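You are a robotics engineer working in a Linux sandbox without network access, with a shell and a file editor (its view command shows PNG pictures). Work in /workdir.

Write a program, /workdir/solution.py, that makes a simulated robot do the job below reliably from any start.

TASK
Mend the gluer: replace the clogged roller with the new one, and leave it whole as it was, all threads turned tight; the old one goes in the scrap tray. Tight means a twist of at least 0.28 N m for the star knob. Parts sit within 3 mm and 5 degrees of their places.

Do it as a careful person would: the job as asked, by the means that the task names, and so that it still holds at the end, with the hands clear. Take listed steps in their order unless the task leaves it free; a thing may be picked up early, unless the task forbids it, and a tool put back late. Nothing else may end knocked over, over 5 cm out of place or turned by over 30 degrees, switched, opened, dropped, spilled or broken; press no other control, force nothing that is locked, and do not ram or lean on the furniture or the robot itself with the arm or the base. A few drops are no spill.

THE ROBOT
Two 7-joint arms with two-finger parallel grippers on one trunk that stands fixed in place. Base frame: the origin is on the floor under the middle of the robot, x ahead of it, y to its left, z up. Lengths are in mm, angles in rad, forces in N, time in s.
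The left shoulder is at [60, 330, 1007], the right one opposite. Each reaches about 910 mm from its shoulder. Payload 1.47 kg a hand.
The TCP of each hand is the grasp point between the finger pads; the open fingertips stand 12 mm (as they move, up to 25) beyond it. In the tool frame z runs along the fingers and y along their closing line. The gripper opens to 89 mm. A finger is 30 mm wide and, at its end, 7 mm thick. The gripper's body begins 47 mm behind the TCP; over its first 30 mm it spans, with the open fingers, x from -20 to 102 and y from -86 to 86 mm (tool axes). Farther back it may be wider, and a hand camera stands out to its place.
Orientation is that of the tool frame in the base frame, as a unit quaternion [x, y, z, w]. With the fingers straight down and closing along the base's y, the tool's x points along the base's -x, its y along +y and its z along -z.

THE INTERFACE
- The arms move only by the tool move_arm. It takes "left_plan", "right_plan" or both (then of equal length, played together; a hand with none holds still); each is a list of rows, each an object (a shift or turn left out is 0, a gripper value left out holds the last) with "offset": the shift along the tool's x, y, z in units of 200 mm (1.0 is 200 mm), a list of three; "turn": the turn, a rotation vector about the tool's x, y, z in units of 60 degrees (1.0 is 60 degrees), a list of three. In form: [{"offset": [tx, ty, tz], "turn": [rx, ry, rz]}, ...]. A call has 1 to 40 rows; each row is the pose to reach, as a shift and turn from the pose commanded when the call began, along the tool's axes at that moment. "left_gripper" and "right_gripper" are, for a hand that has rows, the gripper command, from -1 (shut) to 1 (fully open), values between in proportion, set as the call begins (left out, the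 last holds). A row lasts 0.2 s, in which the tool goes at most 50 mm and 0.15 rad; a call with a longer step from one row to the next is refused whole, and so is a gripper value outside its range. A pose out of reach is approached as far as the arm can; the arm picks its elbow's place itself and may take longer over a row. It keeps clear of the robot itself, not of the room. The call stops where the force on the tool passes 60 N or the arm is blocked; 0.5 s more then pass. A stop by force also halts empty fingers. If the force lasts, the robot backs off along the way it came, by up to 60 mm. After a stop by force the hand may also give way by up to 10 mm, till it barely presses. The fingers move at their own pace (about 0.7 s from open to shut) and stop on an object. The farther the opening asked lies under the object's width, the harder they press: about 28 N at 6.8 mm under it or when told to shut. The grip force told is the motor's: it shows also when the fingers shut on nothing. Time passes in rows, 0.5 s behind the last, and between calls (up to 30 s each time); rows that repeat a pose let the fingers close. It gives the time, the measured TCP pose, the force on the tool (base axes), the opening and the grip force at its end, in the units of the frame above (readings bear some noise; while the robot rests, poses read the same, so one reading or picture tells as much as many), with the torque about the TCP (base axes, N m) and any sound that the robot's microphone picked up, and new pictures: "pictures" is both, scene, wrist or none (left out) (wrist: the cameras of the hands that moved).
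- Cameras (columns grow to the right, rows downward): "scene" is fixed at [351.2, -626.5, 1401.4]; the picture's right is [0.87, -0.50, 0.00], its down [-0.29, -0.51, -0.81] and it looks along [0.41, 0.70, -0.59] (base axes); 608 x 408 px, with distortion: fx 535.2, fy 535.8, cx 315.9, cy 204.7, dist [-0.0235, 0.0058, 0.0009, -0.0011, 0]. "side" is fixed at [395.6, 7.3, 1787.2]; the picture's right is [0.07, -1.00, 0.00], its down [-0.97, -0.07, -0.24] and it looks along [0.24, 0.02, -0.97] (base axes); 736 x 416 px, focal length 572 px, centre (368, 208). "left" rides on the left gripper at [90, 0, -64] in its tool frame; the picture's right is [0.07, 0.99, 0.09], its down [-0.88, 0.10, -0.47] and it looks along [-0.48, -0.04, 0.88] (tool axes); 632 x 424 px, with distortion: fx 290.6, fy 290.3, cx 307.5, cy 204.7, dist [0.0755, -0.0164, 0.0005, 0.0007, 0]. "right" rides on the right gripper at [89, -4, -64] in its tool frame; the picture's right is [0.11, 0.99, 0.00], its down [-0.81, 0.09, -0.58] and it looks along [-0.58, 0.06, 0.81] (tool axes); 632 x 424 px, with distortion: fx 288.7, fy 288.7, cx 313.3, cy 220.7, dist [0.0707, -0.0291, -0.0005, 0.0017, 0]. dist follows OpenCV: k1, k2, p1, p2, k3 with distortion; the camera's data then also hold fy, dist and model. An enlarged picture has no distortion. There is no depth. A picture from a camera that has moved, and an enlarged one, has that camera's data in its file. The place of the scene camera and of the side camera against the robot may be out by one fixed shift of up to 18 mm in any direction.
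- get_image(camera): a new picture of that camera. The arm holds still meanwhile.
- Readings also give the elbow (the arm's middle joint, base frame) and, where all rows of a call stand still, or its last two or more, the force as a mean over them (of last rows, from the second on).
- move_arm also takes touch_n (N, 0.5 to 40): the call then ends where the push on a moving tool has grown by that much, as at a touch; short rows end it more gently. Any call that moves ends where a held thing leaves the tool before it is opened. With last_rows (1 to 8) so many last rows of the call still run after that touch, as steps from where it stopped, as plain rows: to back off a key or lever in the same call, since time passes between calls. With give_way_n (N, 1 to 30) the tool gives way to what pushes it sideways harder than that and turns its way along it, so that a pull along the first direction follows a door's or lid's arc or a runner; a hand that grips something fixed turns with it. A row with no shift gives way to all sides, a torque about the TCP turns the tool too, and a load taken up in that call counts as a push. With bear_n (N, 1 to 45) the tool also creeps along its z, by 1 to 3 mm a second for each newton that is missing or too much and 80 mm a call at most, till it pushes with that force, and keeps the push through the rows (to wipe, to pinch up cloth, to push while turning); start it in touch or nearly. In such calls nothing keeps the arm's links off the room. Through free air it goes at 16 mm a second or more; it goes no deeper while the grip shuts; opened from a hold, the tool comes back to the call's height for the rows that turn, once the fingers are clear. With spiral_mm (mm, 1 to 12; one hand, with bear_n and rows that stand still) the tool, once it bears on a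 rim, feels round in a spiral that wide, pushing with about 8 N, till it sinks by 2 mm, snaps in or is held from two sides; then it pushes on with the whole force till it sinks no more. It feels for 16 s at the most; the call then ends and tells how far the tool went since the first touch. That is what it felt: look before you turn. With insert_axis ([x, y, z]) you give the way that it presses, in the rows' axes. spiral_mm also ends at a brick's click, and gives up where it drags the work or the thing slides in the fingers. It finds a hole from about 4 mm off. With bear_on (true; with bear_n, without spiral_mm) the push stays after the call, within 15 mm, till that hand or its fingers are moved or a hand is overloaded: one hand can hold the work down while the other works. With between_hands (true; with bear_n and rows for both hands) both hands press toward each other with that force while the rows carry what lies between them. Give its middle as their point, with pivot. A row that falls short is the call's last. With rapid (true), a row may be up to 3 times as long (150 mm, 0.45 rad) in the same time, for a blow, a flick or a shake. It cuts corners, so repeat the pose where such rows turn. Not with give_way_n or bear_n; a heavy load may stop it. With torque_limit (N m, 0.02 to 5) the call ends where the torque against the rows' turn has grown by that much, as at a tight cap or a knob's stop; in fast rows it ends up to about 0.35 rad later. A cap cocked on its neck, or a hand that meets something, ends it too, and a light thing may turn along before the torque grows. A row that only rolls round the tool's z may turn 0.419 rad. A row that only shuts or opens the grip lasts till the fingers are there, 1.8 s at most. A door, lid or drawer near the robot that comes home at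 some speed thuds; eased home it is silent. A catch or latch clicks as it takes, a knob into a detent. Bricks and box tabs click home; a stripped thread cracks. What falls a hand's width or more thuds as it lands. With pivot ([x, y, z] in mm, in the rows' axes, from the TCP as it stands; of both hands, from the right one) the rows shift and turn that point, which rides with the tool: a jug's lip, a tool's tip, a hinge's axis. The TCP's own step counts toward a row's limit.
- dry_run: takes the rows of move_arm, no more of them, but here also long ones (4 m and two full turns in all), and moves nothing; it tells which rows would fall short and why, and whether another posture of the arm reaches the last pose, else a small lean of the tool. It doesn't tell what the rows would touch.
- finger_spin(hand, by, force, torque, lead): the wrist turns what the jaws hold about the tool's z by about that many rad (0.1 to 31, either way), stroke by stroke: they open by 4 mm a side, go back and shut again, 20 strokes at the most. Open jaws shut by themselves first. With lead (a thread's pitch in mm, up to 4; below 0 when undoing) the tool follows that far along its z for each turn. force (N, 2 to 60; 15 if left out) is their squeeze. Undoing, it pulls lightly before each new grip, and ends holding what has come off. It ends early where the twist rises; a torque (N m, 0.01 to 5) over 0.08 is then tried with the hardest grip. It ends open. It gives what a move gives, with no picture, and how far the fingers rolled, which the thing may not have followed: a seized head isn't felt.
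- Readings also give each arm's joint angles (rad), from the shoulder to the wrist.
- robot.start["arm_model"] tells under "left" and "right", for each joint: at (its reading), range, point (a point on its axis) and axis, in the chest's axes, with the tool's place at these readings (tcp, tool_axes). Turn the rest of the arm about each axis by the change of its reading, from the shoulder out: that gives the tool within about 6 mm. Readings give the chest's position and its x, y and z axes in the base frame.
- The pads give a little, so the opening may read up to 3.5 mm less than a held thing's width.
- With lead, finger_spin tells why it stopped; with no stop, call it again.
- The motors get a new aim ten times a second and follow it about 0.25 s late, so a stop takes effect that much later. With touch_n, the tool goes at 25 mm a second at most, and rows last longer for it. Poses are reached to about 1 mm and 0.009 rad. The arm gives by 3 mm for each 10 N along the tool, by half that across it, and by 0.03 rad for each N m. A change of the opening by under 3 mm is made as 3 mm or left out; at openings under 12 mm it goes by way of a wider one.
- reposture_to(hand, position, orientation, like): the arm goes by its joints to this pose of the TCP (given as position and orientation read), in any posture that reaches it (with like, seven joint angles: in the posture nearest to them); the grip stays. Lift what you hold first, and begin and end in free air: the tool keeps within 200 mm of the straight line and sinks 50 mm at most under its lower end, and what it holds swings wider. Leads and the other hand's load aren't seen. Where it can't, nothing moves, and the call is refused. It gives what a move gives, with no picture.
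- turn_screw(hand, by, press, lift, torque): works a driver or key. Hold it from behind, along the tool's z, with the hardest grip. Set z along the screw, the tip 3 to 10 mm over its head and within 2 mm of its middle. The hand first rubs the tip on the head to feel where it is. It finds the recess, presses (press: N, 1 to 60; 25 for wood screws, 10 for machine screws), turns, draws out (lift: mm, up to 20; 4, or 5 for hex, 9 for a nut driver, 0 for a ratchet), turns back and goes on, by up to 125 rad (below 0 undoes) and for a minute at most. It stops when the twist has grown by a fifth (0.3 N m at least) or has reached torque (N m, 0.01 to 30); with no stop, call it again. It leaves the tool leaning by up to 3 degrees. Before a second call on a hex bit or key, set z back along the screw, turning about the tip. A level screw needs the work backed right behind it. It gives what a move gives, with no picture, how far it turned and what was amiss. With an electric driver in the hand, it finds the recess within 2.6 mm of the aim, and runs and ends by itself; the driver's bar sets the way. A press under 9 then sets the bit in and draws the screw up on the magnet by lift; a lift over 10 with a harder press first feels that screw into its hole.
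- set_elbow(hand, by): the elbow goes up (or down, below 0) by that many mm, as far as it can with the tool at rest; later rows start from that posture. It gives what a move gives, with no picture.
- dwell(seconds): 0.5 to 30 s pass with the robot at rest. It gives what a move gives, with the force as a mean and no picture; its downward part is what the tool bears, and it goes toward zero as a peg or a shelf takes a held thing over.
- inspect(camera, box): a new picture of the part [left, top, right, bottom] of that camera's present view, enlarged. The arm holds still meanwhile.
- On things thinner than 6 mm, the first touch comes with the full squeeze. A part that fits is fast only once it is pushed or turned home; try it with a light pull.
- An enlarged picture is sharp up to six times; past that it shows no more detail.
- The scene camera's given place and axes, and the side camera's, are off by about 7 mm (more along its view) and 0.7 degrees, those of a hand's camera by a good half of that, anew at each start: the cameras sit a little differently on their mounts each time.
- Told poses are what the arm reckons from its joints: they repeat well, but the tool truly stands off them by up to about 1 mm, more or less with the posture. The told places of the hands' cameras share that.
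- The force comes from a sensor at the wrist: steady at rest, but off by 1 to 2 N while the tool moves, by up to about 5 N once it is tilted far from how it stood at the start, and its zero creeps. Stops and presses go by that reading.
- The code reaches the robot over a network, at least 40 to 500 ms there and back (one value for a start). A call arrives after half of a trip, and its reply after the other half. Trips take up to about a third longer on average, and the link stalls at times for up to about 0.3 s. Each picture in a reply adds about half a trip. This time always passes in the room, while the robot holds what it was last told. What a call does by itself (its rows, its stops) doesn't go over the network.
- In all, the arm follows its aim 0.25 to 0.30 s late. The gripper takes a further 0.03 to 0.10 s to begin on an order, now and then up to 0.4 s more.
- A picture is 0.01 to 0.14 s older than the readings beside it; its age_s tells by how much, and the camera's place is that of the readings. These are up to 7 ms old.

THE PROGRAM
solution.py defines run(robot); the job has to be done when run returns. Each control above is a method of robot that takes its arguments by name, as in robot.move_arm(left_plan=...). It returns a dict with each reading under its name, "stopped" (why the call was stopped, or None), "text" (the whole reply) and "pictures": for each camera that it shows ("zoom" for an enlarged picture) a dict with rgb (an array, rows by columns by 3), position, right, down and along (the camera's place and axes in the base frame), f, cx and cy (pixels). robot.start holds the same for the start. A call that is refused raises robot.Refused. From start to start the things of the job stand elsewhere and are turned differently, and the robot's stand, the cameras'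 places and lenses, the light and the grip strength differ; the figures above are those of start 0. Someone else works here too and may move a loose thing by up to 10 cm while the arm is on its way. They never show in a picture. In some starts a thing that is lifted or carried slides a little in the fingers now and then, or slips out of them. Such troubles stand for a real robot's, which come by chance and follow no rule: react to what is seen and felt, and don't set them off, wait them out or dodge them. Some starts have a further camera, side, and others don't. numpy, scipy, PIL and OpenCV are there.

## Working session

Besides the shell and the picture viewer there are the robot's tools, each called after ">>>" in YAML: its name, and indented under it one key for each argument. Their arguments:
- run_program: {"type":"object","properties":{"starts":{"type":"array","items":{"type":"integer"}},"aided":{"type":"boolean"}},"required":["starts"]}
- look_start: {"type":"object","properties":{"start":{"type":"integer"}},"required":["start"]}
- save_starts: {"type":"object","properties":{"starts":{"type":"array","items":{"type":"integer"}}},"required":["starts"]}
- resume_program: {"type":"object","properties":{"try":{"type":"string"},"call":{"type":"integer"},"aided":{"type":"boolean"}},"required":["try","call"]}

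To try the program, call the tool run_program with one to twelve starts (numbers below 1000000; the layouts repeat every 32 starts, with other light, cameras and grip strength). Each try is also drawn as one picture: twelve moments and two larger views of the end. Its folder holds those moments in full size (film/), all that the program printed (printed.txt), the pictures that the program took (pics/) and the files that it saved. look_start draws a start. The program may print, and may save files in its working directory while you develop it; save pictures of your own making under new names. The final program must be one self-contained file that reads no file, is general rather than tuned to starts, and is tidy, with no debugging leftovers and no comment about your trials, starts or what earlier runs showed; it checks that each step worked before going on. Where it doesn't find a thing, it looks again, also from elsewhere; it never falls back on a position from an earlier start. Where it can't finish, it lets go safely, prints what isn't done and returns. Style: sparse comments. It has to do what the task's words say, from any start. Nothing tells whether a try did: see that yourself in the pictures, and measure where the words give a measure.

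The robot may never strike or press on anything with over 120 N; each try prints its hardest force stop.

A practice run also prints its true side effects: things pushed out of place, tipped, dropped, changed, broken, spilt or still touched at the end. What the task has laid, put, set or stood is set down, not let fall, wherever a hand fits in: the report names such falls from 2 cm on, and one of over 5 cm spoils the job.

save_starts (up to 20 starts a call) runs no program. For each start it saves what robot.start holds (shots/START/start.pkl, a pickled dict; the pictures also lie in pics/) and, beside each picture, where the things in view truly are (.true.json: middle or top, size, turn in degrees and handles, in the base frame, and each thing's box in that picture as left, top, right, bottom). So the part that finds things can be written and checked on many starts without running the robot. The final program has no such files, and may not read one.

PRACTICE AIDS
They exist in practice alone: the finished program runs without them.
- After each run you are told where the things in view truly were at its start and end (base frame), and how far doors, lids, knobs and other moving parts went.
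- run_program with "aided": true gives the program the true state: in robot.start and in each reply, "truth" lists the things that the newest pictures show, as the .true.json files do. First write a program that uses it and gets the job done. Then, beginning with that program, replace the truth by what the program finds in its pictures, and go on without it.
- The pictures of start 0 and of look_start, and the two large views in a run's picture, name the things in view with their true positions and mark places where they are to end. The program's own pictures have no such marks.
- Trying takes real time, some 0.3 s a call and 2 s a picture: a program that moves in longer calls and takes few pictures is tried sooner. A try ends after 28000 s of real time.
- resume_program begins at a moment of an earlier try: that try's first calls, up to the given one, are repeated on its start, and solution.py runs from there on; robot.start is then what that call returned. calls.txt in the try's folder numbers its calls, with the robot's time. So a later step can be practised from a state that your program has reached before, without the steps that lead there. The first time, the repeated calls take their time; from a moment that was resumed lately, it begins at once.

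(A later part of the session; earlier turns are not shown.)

```bash
cd /workdir && cat src/g_job.py
```

```text
# ---------------------------------------------------------------- grasps

REGRASP = 300


def by_size(limit, step):
    return sorted(range(-limit, limit + 1, step), key=abs)


def grip(part, yaw, lean):
    """The tool's pose in the part's frame, leaning about the closing line so that the pads stay flat."""
    dip = 15 * abs(math.sin(math.radians(lean)))
    if part is KNOB and abs(lean) > 105:
        point, tip = -5 * EZ, vec(-10 * np.sign(lean), 0, -fingertip(HUB))
    elif part is KNOB:
        beyond = min(14, (17 - dip) / max(math.cos(math.radians(lean)), 0.1))
        point, tip = 7 * EZ, (beyond - fingertip(part.width)) * EZ
    elif part is YOKE:
        point, tip = STUD + (dip - 5.5) * EZ, -fingertip(part.width) * EZ
    else:
        point, tip = 0 * EZ, (11 - fingertip(part.width)) * EZ
    return flat(point, yaw) @ tilt(EY, lean) @ DOWN @ pose(tip)


def is_toppled(part):
    return part is KNOB and between(part.pose[:3, 2], EZ) > 20


def tilt_left(lean):
    """How far from upright a knob is set down that is held at this lean: on its hub, its rim or its top."""
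    left = np.clip(lean, -30, 60) - lean
    return left if abs(left) < 33 else math.copysign(max(abs(left), 85), left) if abs(left) < 95 else 180


def stance(arm, part, T, grasp, most=12):
    """The tool's pose for a part at T. A roller is rolled about its axis as far as the reach needs it."""
    tools = [T @ tilt(EY, roll) @ grasp for roll in (by_size(most, 2) if part in ROLLERS else (0,))]
    return next((tool for tool in tools if arm.reaches(tool)), min(tools, key=arm.stretch))


def strain(arm, tool):
    """Leaning, a low camera, things close to the hand and a wound-up wrist all count against a pose."""
    camera = tool[:3, 0]
    return (between(tool[:3, 2], -EZ) + 30 * max(0, -camera[2]) + 3 * (camera @ arm.gluer[:3, 0])
            + 60 * arm.bench.crowds(tool) + max(0, abs(arm.roll(tool) - 180) - 130) / 5)


def clash(arm, part, tools, width=None):
    """For each tool pose, a cost for how far the hand comes into other things, or round the tray's wall."""
    width = part.width + 16 if width is None else width
    points = np.array([apply(tool, hand(width)) for tool in tools])
    cost = sum(weight * np.minimum(shape.exit(T, points, 200 * EZ, margin) * 200, 12).sum(1)
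               for shape, T in neighbours(part, arm.gluer) for margin, weight in ((2.5, 0.4), (-0.5, 4)))
    if TRAY.pose is not None:
        tips = np.array([apply(tool, [(x, -width / 2, fingertip(width)) for x in (-15, 0, 15)]) for tool in tools])
        cost += 500 * TRAY.shape.exit(TRAY.pose, tips, width * np.array(tools)[:, None, :3, 1], 0).any(1)
    return cost


def is_open(arm, part, tool):
    return not arm.bench.crowds(tool) and clash(arm, part, [tool])[0] < 20


def grasps(arm, part, T, goals):
    """Yields the tool poses within reach that take a part at T, each with its cost."""
    if part is KNOB and between(T[:3, 2], EZ) > 20:
        for lean in range(-175, 180, 5):
            grasp, left = grip(part, 0, lean), abs(tilt_left(lean))
            cost = np.interp(left, (0, 10, 30, 85, 180), (0, 3, 130, REGRASP, 2 * REGRASP))
            for tool in (T @ tilt(EZ, spin) @ grasp for spin in range(0, 360, 15)):
                if abs(tool[2, 1]) < 0.5 and arm.reaches(tool):
                    yield cost + 90 * abs(tool[2, 1]) + strain(arm, tool), tool
        return
    spins = {KNOB: [(tilt(EZ, spin), spin % 60) for spin in range(0, 360, 30)], YOKE: [(np.eye(4), 0)]}
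    spins = spins.get(part, [(tilt(EY, roll), 0) for roll in by_size(32, 4)])
    for lean in by_size(30, 2):
        for yaw in (0,) if part is KNOB else (90, -90):
            grasp = grip(part, yaw, lean)
            onward = [stance(arm, part, goal, grasp) for goal in goals]
            cost = sum(strain(arm, tool) for tool in onward) if all(map(arm.reaches, onward)) else REGRASP
            options = [(T @ spin @ grasp, cost + extra) for spin, extra in spins]
            if part is YOKE:
                options += [(T @ flat((2, side, 0), 90) @ pose(-STUD) @ grasp, REGRASP + 50) for side in (-55, 55)]
            yield from ((cost + strain(arm, tool), tool) for tool, cost in options if arm.reaches(tool))


def best_grasp(arm, part, goals=(), failed=()):
    """The easiest tool pose that takes a part, and how far it stands aside along its closing line; or None."""
    T, options = part.pose, [(math.inf, None)]
    along, across = {KNOB: (5, 5), YOKE: (20, 5)}.get(part, (40, 10))
    shifts = [(a, b) for a in by_size(along, min(along, 10)) for b in by_size(across, 5)]
    for cost, tool in sorted(grasps(arm, part, T, goals), key=lambda option: option[0])[:400]:
        if cost > min(option[0] for option in options):
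            break
        tools = [shifted(tool, a * unit(np.cross(T[:3, 2], tool[:3, 1])) + b * tool[:3, 1]) for a, b in shifts]
        for (a, b), U, extra in zip(shifts, tools, clash(arm, part, tools) * (2 + len(failed))):
            for d in (inv(before) @ U for before in failed):
                extra += 6 * max(0, 10 - norm(d[:3, 3] * (0.4, 1.5, 0.4)) - norm(rotvec(d[:3, :3])) / 5)
            options.append((cost + extra + abs(a) * (0.3 + (a / 40) ** 2) + 1.5 * abs(b), (U, b)))
    return min(options, key=lambda option: option[0])[1]


def way_out(arm, part):
    """The short level shift that takes a part farthest into free room and into easy reach."""
    body, others = apply(part.pose, part.body) + 3 * EZ, neighbours(part, arm.gluer)

    def cost(way):
        shifts = [share * way for share in (0.2, 0.4, 0.6, 0.8, 1)] + [way + 18 * ray(yaw) for yaw in range(0, 360, 60)]
        end = part.pose[:3, 3] + way
        return (sum(overlap(body + shift, others, 0) for shift in shifts) + max(0, -70 - apply(inv(arm.gluer), end)[0]) / 50
                + max(0, norm((end - arm.shoulder)[:2]) - 680) / 200)

    return min((35 * ray(yaw) for yaw in range(0, 360, 15)), key=cost)


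def footprint(part, grasp):
    """Points of a part and round the opened fingers, in the part's frame."""
    tips = [(x, side * (part.width / 2 + 22), 0) for x in (-15, 0, 15) for side in (-1, 1)]
    return np.r_[part.shape.edges[::5, :3], apply(grasp, tips)]


def free_place(arm, bench, part, grasp, near, wish=lambda T: True):
    """The best pose on bare bench at which this grasp can set a part down, or None."""
    lie = pose(part.rest * EZ)
    if part is KNOB:
        left = tilt_left(math.degrees(math.atan2(grasp[2, 0], -grasp[2, 2])))
        lie = shifted(tilt(grasp[:3, 1], left), np.interp(abs(left), (0, 30, 60, 90, 180), (14, 18, 17, 21, 14)) * EZ)
    points = bench.places[np.linalg.norm((bench.places - arm.shoulder)[:, :2], axis=1) < 820]
    points[:, 2] = arm.gluer[2, 3] + BENCH
    brink = np.maximum(0, -15 - apply(inv(arm.gluer), points)[:, 0])
    way = np.linalg.norm(points - part.pose[:3, 3], axis=1) + 1.5 * np.linalg.norm(points - near, axis=1)
    options = []
    for yaw in range(0, 360, 15):
        spare = bench.clearance(points[:, None] + apply(tilt(EZ, yaw) @ lie, footprint(part, grasp)))
        cost = way / 25 + brink / 3 - 2 * np.minimum(spare, 30)
        for k in sorted(np.flatnonzero(spare > 9), key=cost.__getitem__):
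            T = flat(points[k], yaw) @ lie
            if arm.reaches(T @ grasp) and is_open(arm, part, shifted(T @ grasp, 4 * EZ)):
                options.append((cost[k] + strain(arm, T @ grasp) + arm.winding(T @ grasp) / 20, T))
                break
    return next((T for _, T in sorted(options, key=lambda option: option[0]) if wish(T)), None)


def levelled(part, T):
    """A part's pose with its z axis turned up, as far as that makes no difference."""
    if part in (KNOB, YOKE):
        return T
    along = unit(T[:3, 1] * (1, 1, part in ROLLERS))
    x = unit(np.cross(along, EZ))
    return pose(T[:3, 3], np.c_[x, along, np.cross(x, along)])


def apart(A, B, part):
    """How far two poses of a part lie apart, in mm or degrees, whichever is more."""
    d = inv(A) @ B
    if part in ROLLERS:
        return max(norm(d[:3, 3]), between(d[:3, 1], EY))
    return max(norm(d[:3, 3]), between(d[:3, 2], EZ), abs(wrap(heading(d[:3, 0]), part.period)))


# ---------------------------------------------------------------- the job

TRIALS = [(0, 0), (0, 1), (0, -1), (1, 0), (-1, 0), (0, 0), (0, 2), (0, -2), (1, 1), (-1, -1), (1, -1), (-1, 1)]
TWIST, LEAST_TWIST = 0.43, 0.32


class Job:
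    def __init__(self, robot):
        self.left, self.right = self.arms = Arm(robot, "left"), Arm(robot, "right")
        self.main = self.bench = self.thread_end = self.yoke_seat = self.idle_force = self.idle_torque = None
        for part in PARTS:
            part.pose = None

    # ------------------------------------------------------------ looking

    def find_gluer(self):
        for arm in self.arms:
            arm.unfold()
        for ahead, aside in ((440, -80), (420, -200), (480, 60), (340, -140)):
            for arm in self.arms:
                arm.move(arm.folded(ahead, aside))
                G, share = find_gluer(arm.look(), arm.pose[:3, 3] + (140, -100 * arm.sign, -210))
                arm.move(arm.folded())
                if share > 0.7:
                    return G
        raise Trouble("the gluer is not in sight")

    def calibrate(self, arm):
        """Measures the gluer and the place of this arm's camera together, from several sides."""
        views = []
        for shift in (0, 25):
            for roll, distance, lean, aside in ((30, 130, 25, 0), (100, 110, 0, 0), (170, 140, 15, -90),
                                                (240, 120, 0, 0), (305, 120, 15, 90)):
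                arm.travel(arm.vantage(arm.gluer[:3, 3], roll + shift, distance, lean, aside * arm.sign), WIDEST)
                views.append(arm.look())
            for lens in (False, True, True):
                G = arm.gluer
                x, share = fit(views, lambda x: gluer_parts(G @ flat(x[:3], x[3])), (10, 10, 10, 5),
                               others=gluer_clutter(G), calibrate=lens)
                arm.gluer, arm.fix = G @ flat(x[:3], x[3]), views[0].fix
            if share > 0.7:
                arm.bench_colour = bench_chroma(views, arm.gluer)
                return views
        raise Trouble("the gluer could not be measured")

    def prepare(self):
        G = self.find_gluer()
        self.main = self.nearest(apply(G, STUD))
        for arm in self.arms:
            arm.gluer = G
        for arm in sorted(self.arms, key=lambda arm: arm is self.main):
            views = self.calibrate(self.use(arm))
            G = arm.gluer
            self.bench = self.left.bench = self.right.bench = self.bench or Bench(G)
            YOKE.pose, KNOB.pose, OLD.pose = G, G @ KNOB_SEAT, G @ ROLLER_SEAT
            for view in views:
                self.bench.survey(view, arm.bench_colour)
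            part = TRAY if arm is self.left else NEW
            part.pose = G @ pose((20, 290 * arm.sign, BENCH + part.rest))
            wide = self.search(arm, part)
            for view in wide:
                self.bench.survey(view, arm.bench_colour)
            if part is NEW:
                self.follow(arm, CRADLE, NEW.pose[:3, 3], wide)
        KNOB.pose, merit = max((refine(views, KNOB, G @ KNOB_SEAT @ tilt(EZ, yaw), spread=(1, 1, 3, 0.1, 0.1, 15))
                                for yaw in (0, 20, 40)), key=lambda result: result[1])
        if merit < SURE:
            raise Trouble("the knob is not on its stud")
        self.scan(self.use(self.main))

    def nearest(self, point):
        return min(self.arms, key=lambda arm: norm(point - arm.shoulder))

    def other(self, arm):
        return self.right if arm is self.left else self.left

    def use(self, arm):
        other = self.other(arm)
        if other.sign * (other.pose[1, 3] - other.shoulder[1]) < 220:
            other.retire()
        return arm

    def scan(self, arm):
        """Looks over the bench on this arm's side."""
        for aside, roll in ((260, 110), (520, 130), (520, 50)):
            point = apply(arm.gluer, (0, aside * arm.sign, BENCH))
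            arm.travel(arm.vantage(point, roll, 250))
            self.bench.survey(arm.look(), arm.bench_colour)

    def ring(self, arm, part, point, distance):
        """Views of a point from all round."""
        if norm((point - arm.shoulder)[:2]) > norm((point - self.other(arm).shoulder)[:2]) + 150 and not arm.load:
            arm = self.other(arm)
        views = []
        for roll in (50, 135, 225, 310)[::1 if arm.roll(arm.aim) < 180 else -1]:
            vantage = arm.overhead(arm.vantage(point, roll, distance))
            if between(vantage[:3, 2], -EZ) < 50 and is_open(arm, part, vantage):
                self.use(arm).travel(vantage, WIDEST)
                views.append(arm.look())
        return views

    def spot(self, arm, part, views, enough=GOOD):
        """Updates the pose of a part that lies about as it was last seen; tells whether it does."""
        starts, ends = [part.pose], apply(part.pose, [-80 * EY, 80 * EY]) + 15 * EZ
        if part in ROLLERS and any(view.sees(ends).all() for view in views):
            starts.append(part.pose @ tilt(EZ, 180))
        T, merit = best_fit(views, part, starts, neighbours(part, arm.gluer), LEVEL, enough=enough)
        if merit > SURE:
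            part.pose = levelled(part, T)
        return merit > SURE

    def follow(self, arm, part, point, views):
        """Finds a thing on the bench near a point, from where a falling or dragged part may have pushed it."""
        centre = np.r_[point[:2], arm.gluer[2, 3] + BENCH + part.rest]
        guesses = candidates(views, part, centre, 110, (0,), 3) + [part.pose] * (part.pose is not None)
        T, merit = find(views, part, guesses, neighbours(part, arm.gluer))
        if merit > (0.5 if part in STANDS else SURE) and sightings(views, T) > 1:
            part.pose = levelled(part, T)

    def may_lie(self, T):
        """Whether a part could rest there within reach; this rules out the floor and the leaflet's pictures."""
        x, _, z = apply(inv(self.bench.gluer), T[:3, 3])
        return (x > -145 and BENCH - 5 < z < (45 if x < 150 else BENCH + 50)
                and any(norm((T[:3, 3] - arm.shoulder)[:2]) < 850 for arm in self.arms))

    def identify(self, arm, part, views, centre):
        """The pose of a part that these views show near a point, or None; doubtful finds are looked at closely."""
        others, best = neighbours(part, arm.gluer), (None, SURE + 0.04)
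        guesses = list(filter(self.may_lie, candidates(views, part, centre, 290, range(10, 111, 20), 30)))
        for _ in range(4):
            T, merit = find(views, part, guesses[:5], others)
            if merit < 0.35:
                break
            guesses = [U for U in guesses if norm((U - T)[:2, 3]) > 45]
            close = views
            if merit < GOOD or part is KNOB or sightings(views, T) < 2:
                close = self.ring(arm, part, T[:3, 3], 110)
< truncated lines 298-437 >
...ss it touches at the wrong height."""
        place = tool @ arm.hold
        arm.carry(shifted(tool, 40 * EZ))
        arm.lower(shifted(tool, 7 * EZ), 4, 4)
        if not arm.stopped:
            arm.lower(shifted(tool, -9 * EZ), 3, 1)
        if arm.stopped and self.is_down(arm, place, 5 + between(tool[:3, 2], -EZ) / 8):
            arm.release(arm.load.width + 16)
            arm.rise(55)
            return True
        arm.rise(45)
        return False

    def grasp_of(self, arm):
        """The tool's pose in the frame of its load, as that frame is turned for `grip`."""
        grasp = inv(arm.hold)
        if arm.load in ROLLERS:
            grasp = tilt(EY, math.degrees(math.atan2(-grasp[0, 2], grasp[2, 2])) + 180) @ grasp
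        elif arm.load is KNOB:
            grasp = tilt(EZ, 90 - heading(grasp[:3, 1])) @ grasp
        return grasp

    def place_for(self, arm, near, spared, wish=lambda T: True):
        bench, part = copy.copy(self.bench), arm.load
        for area in spared + [apply(p.pose, p.body) for p in PARTS if p is not part and p.pose is not None]:
            bench.occupy(area)
        return free_place(arm, bench, part, self.grasp_of(arm), near, wish)

    def park(self, arm, wish=lambda T: True, reserved=(), near=None):
        """Sets the load down on bare bench, if it can at a place that meets the wish and spares the reserved ones."""
        part, near = arm.load, arm.gluer[:3, 3] if near is None else near
        touched, scanned = [], False
        for _ in range(8):
            demands = [([*reserved, *touched], wish), (touched, wish)] + [(touched,), ([],)] * scanned
            place = next((T for T in (self.place_for(arm, near, *demand) for demand in demands) if T is not None), None)
            if place is None:
                self.scan(arm)
                scanned = True
                continue
            arm.carry(shifted(place @ self.grasp_of(arm), 50 * EZ))
            self.bench.notice(self.inspect_hold(arm), arm.bench_colour)
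            area = apply(place, footprint(part, self.grasp_of(arm)))
            if self.bench.clearance(area) > 4:
                if self.set_down(arm, place @ self.grasp_of(arm)):
                    return
                touched.append(area)
        raise Trouble(f"there is no free place for the {part.name}")

    def persist(self, part, action):
        """Runs an action with a part, and after a slip finds the part and runs it again."""
        for _ in range(5):
            try:
                return action()
            except Slipped as slip:
                print(f"The {part.name} slipped out of the fingers.")
                slip.arm.shed()
                self.search(slip.arm, part)
        raise Trouble(f"the {part.name} keeps slipping")

    def insert(self, arm, seat, clear, touch):
        """Lowers the load into its seat; where it stops short, tries again a little to one side."""
        part = arm.load
        for offset in TRIALS:
            target = seat @ pose(1.3 * vec(*offset, 0))
            arm.carry(shifted(stance(arm, part, target, self.grasp_of(arm)), clear * EZ))
            self.inspect_hold(arm)
            tool = stance(arm, part, target, self.grasp_of(arm))
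            arm.settle(shifted(tool, clear * EZ))
            arm.lower(shifted(tool, -4 * EZ), touch)
            if self.is_down(arm, seat, 5):
                arm.release(part.width + 14)
                arm.rise(55)
                return
            arm.rise(tool[2, 3] + clear - arm.pose[2, 3])
        raise Trouble(f"the {part.name} does not go into its seat")

    def is_seated(self, arm, part, seat):
        part.pose = seat
        if not self.spot(arm, part, [arm.look()]) or apart(part.pose, seat, part) >= 3:
            self.search(arm, part)
        return apart(part.pose, seat, part) < 3

    # ------------------------------------------------------------ the knob on its thread

    def stroke_ends(self, centre):
        middle = self.main.azimuth(centre) + 180
        return [flat(centre, middle + end) for end in (-60, 60)]

    def knob_grasp(self):
        """The grasp with the least lean that keeps a whole stroke in reach."""
        for lean in range(0, 31, 2):
            if all(self.main.reaches(end @ grip(KNOB, 0, lean)) for end in self.stroke_ends(KNOB.pose[:3, 3])):
                return grip(KNOB, 0, lean)
        raise Trouble("the knob is out of reach")

    def grip_knob(self, way, grasp):
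        """Grips the knob on two flats near the start of a stroke; tells how far it can be turned from there."""
        arm = self.main
        for _ in range(3):
            start = self.stroke_ends(KNOB.pose[:3, 3])[way < 0]
            lost = (way * heading((inv(start) @ KNOB.pose)[:3, 0]) + 10) % 60 - 10
            tool = start @ tilt(EZ, way * lost) @ grasp
            if norm(tool[:3, 3] - arm.pose[:3, 3]) > 15:
                arm.travel(shifted(tool, 40 * EZ), 60)
                arm.lower(tool, 4, 2.5)
            else:
                arm.move(tool)
            self.idle_force, self.idle_torque = arm.force[2], arm.torque[2]
            arm.shut()
            if abs(arm.width - KNOB.width) < 2:
                return way * (120 - lost)
            arm.release(60)
            arm.rise(55)
            self.spot(arm, KNOB, [arm.look()])
        raise Trouble("the knob could not be gripped")

    def turn_knob(self, by, step, **options):
        """Turns the gripped knob along its thread, and learns from the arm's give where the stud is."""
        arm, centre, yaw = self.main, KNOB.pose[:3, 3].copy(), heading(KNOB.pose[:3, 0])
        before, angles = arm.pose, np.linspace(0, by, min(38, math.ceil(abs(by) / step)) + 1)[1:]
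        arm.play([flat(centre + a / 360 * PITCH * EZ, a) @ pose(-centre) @ arm.aim for a in [*angles, by, by]], **options)
        turned = heading((arm.pose @ inv(before))[:3, 0])
        if abs(turned) > 80:
            R = turn(turned * EZ)[:2, :2]
            pivot = np.linalg.solve(np.eye(2) - R, arm.pose[:2, 3] - R @ before[:2, 3])
            centre[:2] += np.clip(0.7 * (pivot - centre[:2]), -1, 1)
        KNOB.pose = flat(centre + turned / 360 * PITCH * EZ, yaw + turned)

    def knob_is_free(self):
        arm = self.main
        height, aim = arm.pose[2, 3], arm.aim
        arm.play([shifted(aim, dz * EZ) for dz in (2.5, 5, 5, 5)])
        return arm.pose[2, 3] - height > 1.5 and arm.force[2] > self.idle_force - 2.5

    def unscrew(self):
        arm, grasp = self.use(self.main), self.knob_grasp()
        for _ in range(36):
            self.turn_knob(self.grip_knob(1, grasp), 7.5, torque_limit=1.5)
            tool = arm.pose
            if self.knob_is_free():
                arm.take(KNOB, inv(tool) @ KNOB.pose)
                self.thread_end = KNOB.pose[:3, 3]
                self.inspect_hold(arm)
                self.thread_end = self.thread_end + np.clip((tool @ arm.hold)[:3, 3] - self.thread_end, -1.5, 1.5)
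                return
            arm.release(60)
        raise Trouble("the knob does not come off")

    def start_thread(self):
        """Sets the knob on the stud and turns it till it holds against a light pull."""
        arm = self.main
        for offset in TRIALS:
            place = self.stroke_ends(self.thread_end + 1.5 * vec(*offset, 0))[1]
            arm.carry(shifted(place @ self.grasp_of(arm), 16 * EZ))
            self.inspect_hold(arm)
            tool = place @ self.grasp_of(arm)
            arm.settle(shifted(tool, 8 * EZ))
            self.idle_force = arm.force[2]
            arm.lower(shifted(tool, -5 * EZ), 3, 0.8)
            if self.is_down(arm, place, 4):
                self.turn_knob(-120, 5, torque_limit=0.25)
                engaged = KNOB.pose
                if not self.knob_is_free():
                    arm.release(60)
                    KNOB.pose = engaged
                    return
            arm.rise(12)
        raise Trouble("the knob does not take the thread")

    def twist(self):
        arm = self.main
        return arm.torque[2] - self.idle_torque + np.cross(arm.pose[:3, 3] - KNOB.pose[:3, 3], arm.force)[2] / 1000

    def snug(self):
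        """Turns on in small steps till the twist is reached or the jaws give; tells the highest lasting twist."""
        most = peak = 0.0
        for step in range(25):
            self.turn_knob(-2.5, 2.5)
            readings = [self.twist()]
            while len(readings) < 5 and (len(readings) < 2 or max(readings) > LEAST_TWIST):
                self.main.still(1)
                readings.append(self.twist())
            most, peak = max(most, sum(readings) / 5), max(peak, *readings)
            if most >= TWIST or self.main.width > KNOB.width + 1.8 or (step >= 6 and peak < 0.15):
                break
        return most

    def tighten(self):
        arm, grasp = self.main, self.knob_grasp()
        seat = (arm.gluer @ KNOB_SEAT)[2, 3]
        for _ in range(36):
            self.turn_knob(self.grip_knob(-1, grasp), 7.5 if KNOB.pose[2, 3] > seat + 3 else 3, torque_limit=0.2)
            twist = self.snug() if arm.stopped else 0.0
            arm.release(60)
            if twist >= LEAST_TWIST:
                arm.rise(55)
                return twist
        raise Trouble("the knob does not get tight")

    # ------------------------------------------------------------ the steps

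    def knob_off(self):
        arm = self.main
        options = list(grasps(arm, YOKE, arm.gluer, ()))
        if not options:
            raise Trouble("the yoke is out of reach")
        grasp = inv(arm.gluer) @ min(options, key=lambda option: option[0])[1]
        place = free_place(arm, self.bench, YOKE, grasp, arm.gluer[:3, 3])
        reserved = [] if place is None else [apply(place, footprint(YOKE, grasp))]

        def action():
            self.fetch(arm, KNOB)
            self.park(arm, reserved=reserved)

        self.persist(KNOB, action)

    def yoke_off(self):
        arm = self.main

        def action():
            self.fetch(arm, YOKE)
            if self.yoke_seat is None:
                lay = YOKE.pose if apart(YOKE.pose, arm.gluer, YOKE) < 4 else arm.gluer
                self.yoke_seat = flat(lay[:3, 3], heading(lay[:3, 0]))
            self.park(arm)

        self.persist(YOKE, action)

    def tray_place(self, arm):
        """Where in the tray the held roller goes, and the tool's pose for that."""
        floor = np.r_[TRAY.pose[:2, 3], arm.gluer[2, 3] + BENCH + 4 + OLD.rest]
        yaws = [heading(TRAY.pose[:3, 1]) + end + skew for end in (0, 180) for skew in (0, -15, 15)]
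        tools = [stance(arm, OLD, flat(floor, yaw), self.grasp_of(arm), 20) for yaw in yaws]
        return min(tools, key=lambda tool: strain(arm, tool) + 100 * (not arm.reaches(tool))
                   + 30 * abs(tool[:3, 1] @ TRAY.pose[:3, 0]) + arm.winding(tool) / 20)

    def lay_in_tray(self, arm):
        for _ in range(6):
            planned = TRAY.pose
            arm.carry(shifted(self.tray_place(arm), 48 * EZ))
            if not self.spot(arm, TRAY, [self.inspect_hold(arm)], enough=SURE):
                self.search(arm, TRAY)
            if apart(planned, TRAY.pose, TRAY) < 10:
                if self.set_down(arm, self.tray_place(arm)):
                    return
                self.search(arm, TRAY)
        raise Trouble("the clogged roller could not be laid in the tray")

    def is_in_tray(self, arm):
        if not self.spot(arm, TRAY, self.search(arm, OLD)):
            self.search(arm, TRAY)
        ends = apply(inv(TRAY.pose) @ OLD.pose, [(0, -70, 0), (0, 62, 0)])
        return bool((abs(ends) < (100, 65, 25)).all())

    def scrap_old_roller(self):
        arm = self.left

        def action():
            for _ in range(3):
                self.fetch(arm, OLD)
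                self.lay_in_tray(arm)
                if self.is_in_tray(arm):
                    return
            raise Trouble("the clogged roller does not stay in the tray")

        self.persist(OLD, action)

    def put_back(self, arm, part, seat, clear, touch):
        for _ in range(4):
            self.fetch(arm, part, [seat])
            self.insert(arm, seat, clear, touch)
            if self.is_seated(arm, part, seat):
                return
        raise Trouble(f"the {part.name} does not sit right")

    def fit_new_roller(self):
        self.persist(NEW, lambda: self.put_back(self.right, NEW, self.right.gluer @ ROLLER_SEAT, 30, 4))

    def yoke_on(self):
        self.persist(YOKE, lambda: self.put_back(self.main, YOKE, self.yoke_seat, 33, 7))

    def knob_on(self):
        def action():
            self.fetch(self.main, KNOB, self.stroke_ends(self.thread_end))
            self.start_thread()

        self.persist(KNOB, action)
        print(f"The knob is tight at {self.tighten():.2f} N m.")

    def check(self):
        arm, G = self.main, self.main.gluer
        views = []
        for roll in (120, 240):
            arm.travel(arm.vantage(G[:3, 3], roll, 120), WIDEST)
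            views.append(arm.look())
        seats = {YOKE: G, NEW: G @ ROLLER_SEAT, KNOB: flat(apply(G, KNOB_SEAT[:3, 3]), heading(KNOB.pose[:3, 0]))}
        for part, seat in seats.items():
            others = [(FRAME, G)] + [(p.shape, T) for p, T in seats.items() if p is not part]
            T, merit = refine(views, part, seat, others)
            if merit < SURE or norm((T - seat)[:3, 3]) > 3:
                raise Trouble(f"the {part.name} does not sit in its place")

    def give_back(self, arm):
        """Lets go of the load only once it rests on something where it was taken."""
        arm.carry(shifted(arm.origin, 50 * EZ))
        arm.lower(shifted(arm.origin, -25 * EZ), 3, 2.5)
        arm.release(arm.width + 16)

    def withdraw(self):
        """Sets down whatever is still held and takes both hands away."""
        for arm in sorted(self.arms, key=lambda arm: arm.load is None):
            for action in (lambda: arm.load and self.park(arm), lambda: arm.load and self.give_back(arm),
                           lambda: arm.load or arm.release(max(55, arm.width)),
                           lambda: arm.gluer is None or arm.retire()):
                try:
                    action()
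                except Exception as trouble:
                    print(f"While withdrawing: {trouble}.")


def run(robot):
    job = Job(robot)
    steps = [("find and measure the gluer", job.prepare), ("take the knob off", job.knob_off),
             ("take the yoke off", job.yoke_off), ("scrap the clogged roller", job.scrap_old_roller),
             ("fit the new roller", job.fit_new_roller), ("put the yoke back", job.yoke_on),
             ("turn the knob tight", job.knob_on), ("check the gluer", job.check)]
    try:
        while steps:
            steps[0][1]()
            steps.pop(0)
        print("The gluer is mended.")
    except Exception as trouble:
        print(f"Stopped: {trouble}. Not done: {', '.join(name for name, _ in steps)}.")
    job.withdraw()
```

```bash
cd /workdir && sed -n 296,440p src/g_job.py
```

```text
            if merit < GOOD or part is KNOB or sightings(views, T) < 2:
                close = self.ring(arm, part, T[:3, 3], 110)
                close += views * (len(close) < 3)
                again = candidates(close, part, T[:3, 3], 40, (-24, -12, 0, 12), 2)
                T, merit = find(close, part, [T, *again], others)
            if merit > best[1] and self.may_lie(T) and sightings(close, T) > 1:
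                best = levelled(part, T), merit
            if best[1] > 0.72:
                break
        return best[0]

    def search(self, arm, part):
        """Looks for a part from high up, first where it was and then along the bench; returns the views of it."""
        x, y, _ = apply(inv(arm.gluer), part.pose[:3, 3])
        for aside in sorted(np.arange(-630 + (y + 630) % 250, 600, 250), key=lambda aside: abs(aside - y)):
            centre = apply(arm.gluer, (np.clip(x, -20, 50), aside, BENCH))
            views = self.ring(arm, part, centre, 220)
            if not views:
                continue
            for stand in STANDS:
                if stand is not part and lies_near(stand, centre, 300):
                    self.follow(arm, stand, stand.pose[:3, 3], views)
            T = self.identify(arm, part, views, centre)
            if T is not None:
                part.pose = T
                for other in (YOKE, *ROLLERS):
                    if other is not part and lies_near(other, T[:3, 3], 150) and not lies_near(other, arm.gluer[:3, 3], 30):
                        self.follow(arm, other, other.pose[:3, 3], views)
                return views
        raise Trouble(f"the {part.name} is not in sight")

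    def inspect_hold(self, arm):
        """Measures how the load sits in the fingers, in which it may have slid; half out counts as a slip."""
        view, part = arm.look(), arm.load
        near = copy.copy(view)
        near.masks = view.masks[:1]
        down = arm.pose[:3, :3].T @ -EZ * (1, 0, 1)
        x, share = max((fit([near], lambda x: [(part.shape, arm.pose @ nudge(x) @ arm.hold)], (4, 0.6, 8, 1, 5, 1),
                            reaches, start=np.r_[slide * down, 0, 0, 0])
                        for slide, reaches in [(0, (25, 16, 10, 6, 4, 3)), *((s, (7, 5, 3, 3)) for s in range(-5, 16, 3))]),
                       key=lambda result: result[1] - 0.003 * norm(result[0]))
        if share < 0.33:
            arm.load = None
            raise Slipped(arm, part)
        if share > 0.5:
            arm.hold = nudge(x) @ arm.hold
        part.pose = arm.pose @ arm.hold
        view.masks = near.masks + [(part.envelope, part.pose)]
        return view

    # ------------------------------------------------------------ taking and setting down

    def close_on(self, arm, part, aside, slack):
        widths = (HUB, 40, 43) if is_toppled(part) else (part.width, {KNOB: 44, YOKE: 14}.get(part, part.width))
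        arm.shut()
        if all(abs(arm.width - width) > slack for width in widths):
            arm.release(part.width + 18)
            return False
        arm.take(part, pose(aside * EY) @ inv(arm.pose) @ part.pose)
        return True

    def drag(self, arm, part):
        """Draws a part out of a place where it can't be gripped, with the shut fingertips resting on it."""
        middle = apply(part.pose, STUD * (part is YOKE))
        tools = [arm.vantage(middle, 180 + roll, fingertip(0)) for roll in by_size(90, 30)]
        tools = [T @ pose(15 * np.clip(5 * T[2, 0], -1, 1) * EX) for T in tools if arm.reaches(T)]
        if not tools:
            raise Trouble(f"the {part.name} is out of reach")
        tool = min(tools, key=lambda T: clash(arm, part, [shifted(T, 15 * EZ)], 0)[0])
        self.use(arm).travel(shifted(tool, 50 * EZ), 0)
        arm.lower(tool, 3)
        if arm.stopped:
            arm.play([arm.aim] * 4 + arm.path(arm.aim, shifted(arm.aim, way_out(arm, part)), 2.5), bear_n=5)
            arm.aim = arm.pose
        arm.rise(45)
        self.search(arm, part)

    def pick(self, arm, part, goals):
        """Takes a loose part, if it can in a grasp that suits the goals; tells whether the part was within reach."""
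        failed = []
        for attempt in range(16):
            choice = best_grasp(arm, part, goals, failed)
            if choice is None:
                return False
            tool, aside = choice
            if clash(arm, part, [tool])[0] > 12 + 4 * attempt or attempt % 6 == 5:
                self.drag(arm, part)
                continue
            planned, back = part.pose, unit(EZ - tool[2, 1] * tool[:3, 1])
            self.use(arm).travel(shifted(tool, 55 * back), part.width + 16)
            if not self.spot(arm, part, [arm.look()]):
                self.search(arm, part)
            if apart(planned, part.pose, part) > 5:
                continue
            tool = part.pose @ inv(planned) @ tool
            self.use(arm).travel(shifted(tool, 38 * back), part.width + 16)
            if arm.off(shifted(tool, 38 * back)) < 4 and arm.lower(tool, 4, 2.5) < 4.5:
                seen, merit = refine([arm.look()], part, part.pose, neighbours(part, arm.gluer))
                slack = min(1.8 + 0.3 * len(failed), 3.5)
                if merit > 0.4 and apart(part.pose, seen, part) < 8 and self.close_on(arm, part, aside, slack):
                    return True
            failed.append(tool)
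            arm.move(shifted(arm.aim, 45 * back), step=12)
            if len(failed) % 3 == 2:
                self.search(arm, part)
        raise Trouble(f"the {part.name} could not be taken")

    def serves(self, arm, goal):
        """Whether the present grasp can bring the load into this seat."""
        grasp = self.grasp_of(arm)
        return (arm.stretch(stance(arm, arm.load, goal, grasp)) < 636 and abs(arm.width - arm.load.width) < 7
                and abs(apply(grasp, 13 * EZ)[1]) < 33)

    def fetch(self, arm, part, goals=()):
        """Takes a part upright and in a grasp that suits the goals, if need be by way of the bench or the other hand."""
        def suits(T):
            return any(cost < REGRASP for cost, _ in grasps(arm, part, T, goals))

        for _ in range(9):
            if part is KNOB and norm((inv(arm.gluer @ KNOB_SEAT) @ part.pose)[:3, 3] * (1, 1, 0.2)) < 4:
                return self.unscrew()
            taker = next((taker for taker in (arm, self.other(arm), arm)
                          if self.pick(taker, part, goals if taker is arm else ())), None)
            if taker is None:
                self.drag(self.nearest(part.pose[:3, 3]), part)
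                continue
            toppled = is_toppled(part)
            if taker is arm and not toppled and all(self.serves(arm, goal) for goal in goals):
                return
            self.park(taker, suits, near=None if taker is arm else arm.shoulder)
            if toppled:
                self.search(taker, part)
        raise Trouble(f"the {part.name} could not be taken the right way round")

    def is_down(self, arm, place, slack):
        """Whether the load has come down to this place; if it seems not, looks whether it has slid."""
        if arm.load.pose[2, 3] - place[2, 3] > slack:
            self.inspect_hold(arm)
        return arm.load.pose[2, 3] - place[2, 3] <= slack

    def set_down(self, arm, tool):
        """Lowers the load till it touches and lets go, unless it touches at the wrong height."""
        place = tool @ arm.hold
        arm.carry(shifted(tool, 40 * EZ))
        arm.lower(shifted(tool, 7 * EZ), 4, 4)
```

```bash
cd /workdir && ./L 038_start98 359 380 | cut -c1-260; cat dbg.py | head -150
```

```text
135 359.9 l grip_knob<unscrew<fetch [41.8 0.2 45.1] r120 l0 s621 w 60.0 f [0.1 -0.2 0.] tq 0.03 0.01 0.00
136 361.8 l shut<grip_knob<unscrew [41.9 0.2 45.1] r120 l0 s621 w 39.2 f [0.3 -0.2 -0.] tq 0.04 0.04 0.00
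137 366.1 l turn_knob<unscrew<fetch [41.7 -0.3 45.6] r240 l0 s622 w 39.2 f [-0.5 -0.1 0.] tq 0.01 0.01 -0.01
 >> turn_knob by 119.9 knob [41.95, -0.04, 28.91] twist -0.01 [] cpu 0.0
138 367.5 l knob_is_free<unscrew<fetch [41.7 -0.3 45.6] r240 l0 s623 w 39.2 f [2.7 -1.3 -7.4] tq -0.04 -0.09 -0.01
139 369.4 l release<unscrew<fetch [41.7 -0.3 45.6] r240 l0 s623 w 60.0 f [0.1 -0. -0.1] tq 0.02 0.02 0.00
140 373.7 l grip_knob<unscrew<fetch [42.5 0.5 45.9] r120 l0 s621 w 60.0 f [0.1 -0.4 0.1] tq 0.06 0.02 0.00
141 375.6 l shut<grip_knob<unscrew [41.8 0.5 46.2] r120 l0 s621 w 39.2 f [-0.2 -0.3 0.1] tq 0.05 0.02 0.01
142 380.1 l turn_knob<unscrew<fetch [41.6 0.5 46.7] r240 l0 s621 w 39.2 f [0.2 -0.4 0.1] tq 0.05 0.06 0.00
359 941.2 l look<ring<identify [3.2 -60. 137.1] r310 l6 s610 w 88.8 f [1.2 -0.5 0.2] tq 0.09 0.19 0.00
 >> follow clogged roller at [653.4 371.5 765.] yaw -4.9 tilt 0.0 ERR [-1. -0.5 0.] 0.1 (tilt 15 age 0) [0.8] cpu 2.6
 >> search knob at [697. 243.4 754.4] yaw 9.9 tilt 179.8 ERR [0. 0.4 -0.6] -0.1 (tilt 180 age 0) G [48.1 172.1 -68.5] [0.95, 0.75, 0.71, 0.5, 0.39, 0.29, 0.8] cpu 109.0
 >> grasp knob (array([1.6, -5.9, -31.2]), 'rel 145 lean 35 aside 0 clash 0 strain 112') cpu 0.2
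360 973.7 l travel<pick<fetch [48.5 178.5 84.5] r272 l35 s586 w 88.8 f [1.9 -0.8 0.] tq 0.12 0.25 -0.17
361 975.0 l travel<pick<fetch [49.1 177.6 17.4] r272 l35 s579 w 54.8 f [1.5 -0.8 0.] tq 0.11 0.20 -0.14
362 975.8 l look<pick<fetch [49.2 177.5 18.1] r272 l35 s578 w 54.8 f [1.8 -0.8 0.2] tq 0.12 0.23 -0.15
 >> spot knob True at [696.5 242.5 754.] yaw 8.4 tilt 177.9 ERR [-0.5 -0.5 -1.] -1.6 (tilt 180 age 0) [0.86] cpu 0.5
363 977.4 l travel<pick<fetch [50.4 177.3 2.3] r271 l36 s590 w 54.8 f [1.9 -0.9 0.4] tq 0.13 0.22 -0.16
364 981.2 l lower<pick<fetch [49.2 178. -38.6] r271 l36 s589 w 54.8 f [1.8 -0.9 0.2] tq 0.13 0.23 -0.16
365 982.1 l look<pick<fetch [49.2 178.1 -38.5] r271 l36 s589 w 54.8 f [1.8 -0.9 0.1] tq 0.12 0.23 -0.16
366 983.7 l pick<fetch<knob_on [49.3 178.4 6.8] r271 l36 s589 w 54.8 f [1.9 -0.9 -0.1] tq 0.11 0.24 -0.17
 >> grasp knob (array([4.9, 1.5, -31.2]), 'rel 145 lean 37 aside 5 clash 0 strain 116') cpu 0.4
367 985.9 l travel<pick<fetch [54.7 170.6 17.] r257 l37 s631 w 54.8 f [1.7 -0.8 0.1] tq 0.11 0.21 -0.17
368 986.8 l look<pick<fetch [54.6 170.9 16.8] r257 l37 s632 w 54.8 f [1.9 -1. 0.1] tq 0.14 0.24 -0.19
 >> spot knob True at [696.3 242.9 754.1] yaw 9.4 tilt 178.1 ERR [-0.7 -0.1 -0.9] -0.6 (tilt 180 age 0) [0.85] cpu 0.0
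369 987.7 l travel<pick<fetch [53.8 171.2 0.6] r257 l37 s627 w 54.8 f [1.8 -1.1 0.6] tq 0.18 0.20 -0.16
370 991.8 l lower<pick<fetch [53. 171.4 -38.3] r257 l37 s626 w 54.8 f [1.7 -1. 0.1] tq 0.13 0.21 -0.17
371 992.7 l look<pick<fetch [53.1 171.4 -38.] r257 l37 s625 w 54.8 f [1.7 -1. 0.1] tq 0.13 0.23 -0.17
372 994.7 l shut<close_on<pick [52.9 171.5 -36.7] r258 l37 s623 w 22.0 f [2.5 -0.8 1.9] tq 0.13 0.24 -0.17
 >> pick knob True [0.86, 0.0, 0.85, 0.49] cpu 1.3
 >> place knob None cpu 1.2
 >> place knob None cpu 1.2
373 1002.6 l carry<travel<scan [10. 243. 25.5] r139 l7 s539 w 22.0 f [1.4 -0.7 0.2] tq 0.12 0.20 -0.03
374 1005.7 l carry<travel<scan [-0.6 259.6 167.] r110 l0 s559 w 22.0 f [1.3 -0.6 -0.2] tq 0.11 0.20 0.00
375 1006.6 l look<scan<park [-0.5 259.6 167.1] r110 l0 s559 w 22.0 f [1.3 -0.6 0.1] tq 0.11 0.20 0.00
376 1010.9 l carry<travel<scan [-0.6 519.9 167.9] r130 l0 s601 w 22.0 f [1.2 -0.6 0.1] tq 0.10 0.18 0.01
377 1011.8 l look<scan<park [-0.6 519.7 168.1] r130 l0 s601 w 22.0 f [1.2 -0.6 0.1] tq 0.10 0.20 0.00
378 1015.4 l carry<travel<scan [0.6 519.9 167.5] r50 l0 s601 w 22.0 f [1.1 -0.5 0.] tq 0.09 0.17 0.00
379 1016.3 l look<scan<park [0.6 519.9 167.5] r50 l0 s601 w 22.0 f [1.1 -0.5 -0.] tq 0.07 0.17 0.00
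 >> place knob None cpu 1.4
 >> place knob None cpu 1.4
 >> place knob None cpu 1.4
 >> place knob None cpu 1.5
380 1026.2 l carry<travel<scan [-1. 260.4 168.1] r110 l0 s558 w 22.0 f [1.3 -0.4 0.1] tq 0.08 0.21 0.00


# ================= debug layer (development only)
import sys, time, pickle, traceback
np.set_printoptions(precision=1, suppress=True, linewidth=220)
LOG = open('log.txt', 'w'); S = dict(n=0, truth={}, job=None, t=0, views=[])
def log(*a): print(*a, file=LOG, flush=True)
def callers():
    f = sys._getframe(2); names = []
    while f and len(names) < 9:
        n = f.f_code.co_name
        if n not in names and n not in ('<lambda>', 'action', 'persist', 'wrapper', 'run', '_run', '<module>', '<genexpr>', '<listcomp>', 'play', 'still', 'move'): names.append(n)
        if n in ('run', '_run'): break
        f = f.f_back
    return '<'.join(names[:3])
def rel(arm, T):
    if arm.gluer is None: return T[:3, 3]
    return (inv(arm.gluer) @ T)[:3, 3]
_read = Arm.read
def read(self, reply):
    r = _read(self, reply)
    if 'text' in reply and hasattr(self, 'aim'):
        S['n'] += 1; S['t'] = reply['time']
        extra = [l for l in reply['text'].split('\n') if l and not l.startswith(('left_', 'right_', 'chest', 'time', 'left joints', 'right joints'))]
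        log('%3d %6.1f %s %-36s' % (S['n'], reply['time'], self.side[0], callers()), rel(self, self.pose), 'r%.0f l%.0f s%.0f q' % (self.roll(self.pose), between(self.pose[:3, 2], -EZ), self.stretch(self.pose)), ' '.join('%.1f' % q for q in reply[self.side + '_joint angles']),
            'w', self.width, 'f', self.force, 'tq %.2f %.2f %.2f' % tuple(self.torque), *[e.replace('the force on the tool changed by as much as','touch').replace(' hand)',')')[:150] for e in extra])
    for t in reply.get('truth', []) or []:
        if 'centre' in t: S['truth'][t['name']] = (S['n'], t)
    return r
Arm.read = read
NAMES = {'yoke': 'bearing yoke', 'knob': 'star knob', 'clogged roller': 'clogged roller', 'new roller': 'roller', 'scrap tray': 'scrap tray', 'cradle': 'roller cradle'}
def versus(part):
    if part.pose is None: return ''
    own = 'at %s yaw %.1f tilt %.1f' % (part.pose[:3, 3], heading(part.pose[:3, 0]), between(part.pose[:3, 2], EZ))
    if NAMES[part.name] not in S['truth']: return own
    n, t = S['truth'][NAMES[part.name]]
    U = flat(t['centre'], t['yaw'] + (90 if part in (YOKE, OLD, NEW) else 0))
    if part in (OLD, NEW): U = U @ pose((0, 5, 0))
    return own + ' ERR %s %.1f (tilt %s age %d)' % (part.pose[:3, 3] - U[:3, 3], wrap(heading(part.pose[:3, 0]) - heading(U[:3, 0]), 360 if part in (OLD, NEW) else part.period), t['tilt'], S['n'] - n)
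def noted(f, skip):
    def g(*a, **k):
        r = f(*a, **k)
        if sys._getframe(1).f_code.co_name not in skip and sys._getframe(2).f_code.co_name not in skip: S.setdefault('shares', []).append(round(float(r[1]), 2))
        return r
    return g
fit, refine, best_fit = noted(fit, ['refine']), noted(refine, ['best_fit']), noted(best_fit, [])
_bg = best_grasp
def best_grasp(arm, part, *a):  
    t = time.process_time(); r = _bg(arm, part, *a)
    log('      >> grasp', part.name, r and ((inv(part.pose) @ r[0])[:3, 3], 'rel %.0f lean %.0f aside %d clash %.0f strain %.0f' % (between(r[0][:3, 2], -part.pose[:3, 2]), between(r[0][:3, 2], -EZ), r[1], clash(arm, part, [r[0]])[0], strain(arm, r[0]))), 'cpu %.1f' % (time.process_time() - t)); return r
def traced(name, show):
    f = getattr(Job, name)
    def wrapper(self, *a, **k):
        S['job'] = self; n0 = len(S.setdefault('shares', [])); t = time.process_time()
        part = next((x for x in a if isinstance(x, Part)), None) or next((x.load for x in a if isinstance(x, Arm)), None)
        r = f(self, *a, **k)
        log('      >>', name, part.name if part else '', show(self, a, r, part), S['shares'][n0:][-14:], 'cpu %.1f' % (time.process_time() - t))
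        return r
    setattr(Job, name, wrapper)
traced('spot', lambda j, a, r, p: '%s %s' % (r, versus(p)))
traced('search', lambda j, a, r, p: '%s G %s' % (versus(p), rel(a[0], p.pose)))
traced('inspect_hold', lambda j, a, r, p: 'hold %s %s' % (a[0].hold[:3, 3], versus(p)))
traced('follow', lambda j, a, r, p: versus(p))
traced('pick', lambda j, a, r, p: r)
traced('drag', lambda j, a, r, p: '')
traced('calibrate', lambda j, a, r, p: 'G %s %.1f fix %s %s' % (a[0].gluer[:3, 3], heading(a[0].gluer[:3, 0]), a[0].fix[:3, 3], rotvec(a[0].fix[:3, :3])))
_fp = free_place
def free_place(arm, bench, part, grasp, *a):
    t = time.process_time(); r = _fp(arm, bench, part, grasp, *a)
    log('      >> place', part.name, None if r is None else (rel(arm, r), bench.clearance(apply(r, footprint(part, grasp)))), 'cpu %.1f' % (time.process_time() - t)); return r
traced('turn_knob', lambda j, a, r, p: 'by %.1f knob %s twist %.2f' % (a[0], np.round(rel(j.main, KNOB.pose), 2).tolist(), j.twist()))
_look = Arm.look
def look(self):
    v = _look(self)
    S['views'].append(dict(n=S['n'], who=callers(), side=self.side, given=v.given, fix=v.fix, focal=v.focal, centre=v.centre, dist=v.dist, jpg=cv2.imencode('.png', v.rgb.astype(np.uint8))[1], tool=self.pose, w=self.width, G=self.gluer,
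                           load=self.load.name if self.load else None, hold=self.hold, poses={p.name: p.pose for p in PARTS}, truth={k: t for k, (n, t) in S['truth'].items() if n == S['n']}))
    return v
Arm.look = look
import os
STEPS = ['prepare', 'knob_off', 'yoke_off', 'scrap_old_roller', 'fit_new_roller', 'yoke_on', 'knob_on', 'check']
ALL = PARTS; STATES = {}
def checkpoint(name):
    f = getattr(Job, name)
    def wrapper(self):
        if S.get('resume'):
            if S['resume'][0] != name: return
            n, job, arms, poses = S.pop('resume')[1]; S['n'] = n
            for arm, d in zip(self.arms, arms): arm.__dict__.update(d); arm.bench = job['bench']; _read(arm, arm.robot.start); arm.aim = arm.pose; arm.stopped = None
            self.__dict__.update(job); self.main = getattr(self, job['main'])
            for p, T in zip(ALL, poses): p.pose = T
        if self.main is not None:
            STATES[name] = (S['t'], copy.deepcopy((S['n'], {**{k: v for k, v in self.__dict__.items() if k not in ('left', 'right', 'arms', 'robot')}, 'main': self.main.side}, [{k: v for k, v in a.__dict__.items() if k not in ('robot', 'bench')} for a in self.arms], [p.pose for p in ALL])))
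            STATES[name][1][1]['bench'] = STATES[name][1][1]['bench'].__dict__
            pickle.dump(STATES, open('states.pkl', 'wb'))
        log('=====', name, 'after call', S['n']); S['step'] = name
        try: return f(self)
        except Exception: log(traceback.format_exc()); raise
    setattr(Job, name, wrapper)
for _n in STEPS: checkpoint(_n)
_run = run
def run(robot):
    t = time.time()
    try:
        if robot.start['time'] > 1:
            st = pickle.load(open('/workdir/runs/' + open('/workdir/resume.txt').read().strip() + '/states.pkl', 'rb'))
            name = max((k for k in st if st[k][0] <= robot.start['time'] + 1), key=lambda k: st[k][0]); state = st[name][1]
            b = Bench(np.eye(4)); b.__dict__.update(state[1]['bench']); state[1]['bench'] = b
            S['resume'] = (name, state); S['t'] = robot.start['time']
        _run(robot)
    except Exception:
        log(traceback.format_exc()); print(traceback.format_exc()[-700:])
    finally:
        pickle.dump(S['views'], open('views.pkl', 'wb'))
        log('calls', S['n'], 'pictures', len(S['views']), 'sim', S['t'], 'real %.0f' % (time.time() - t))
```

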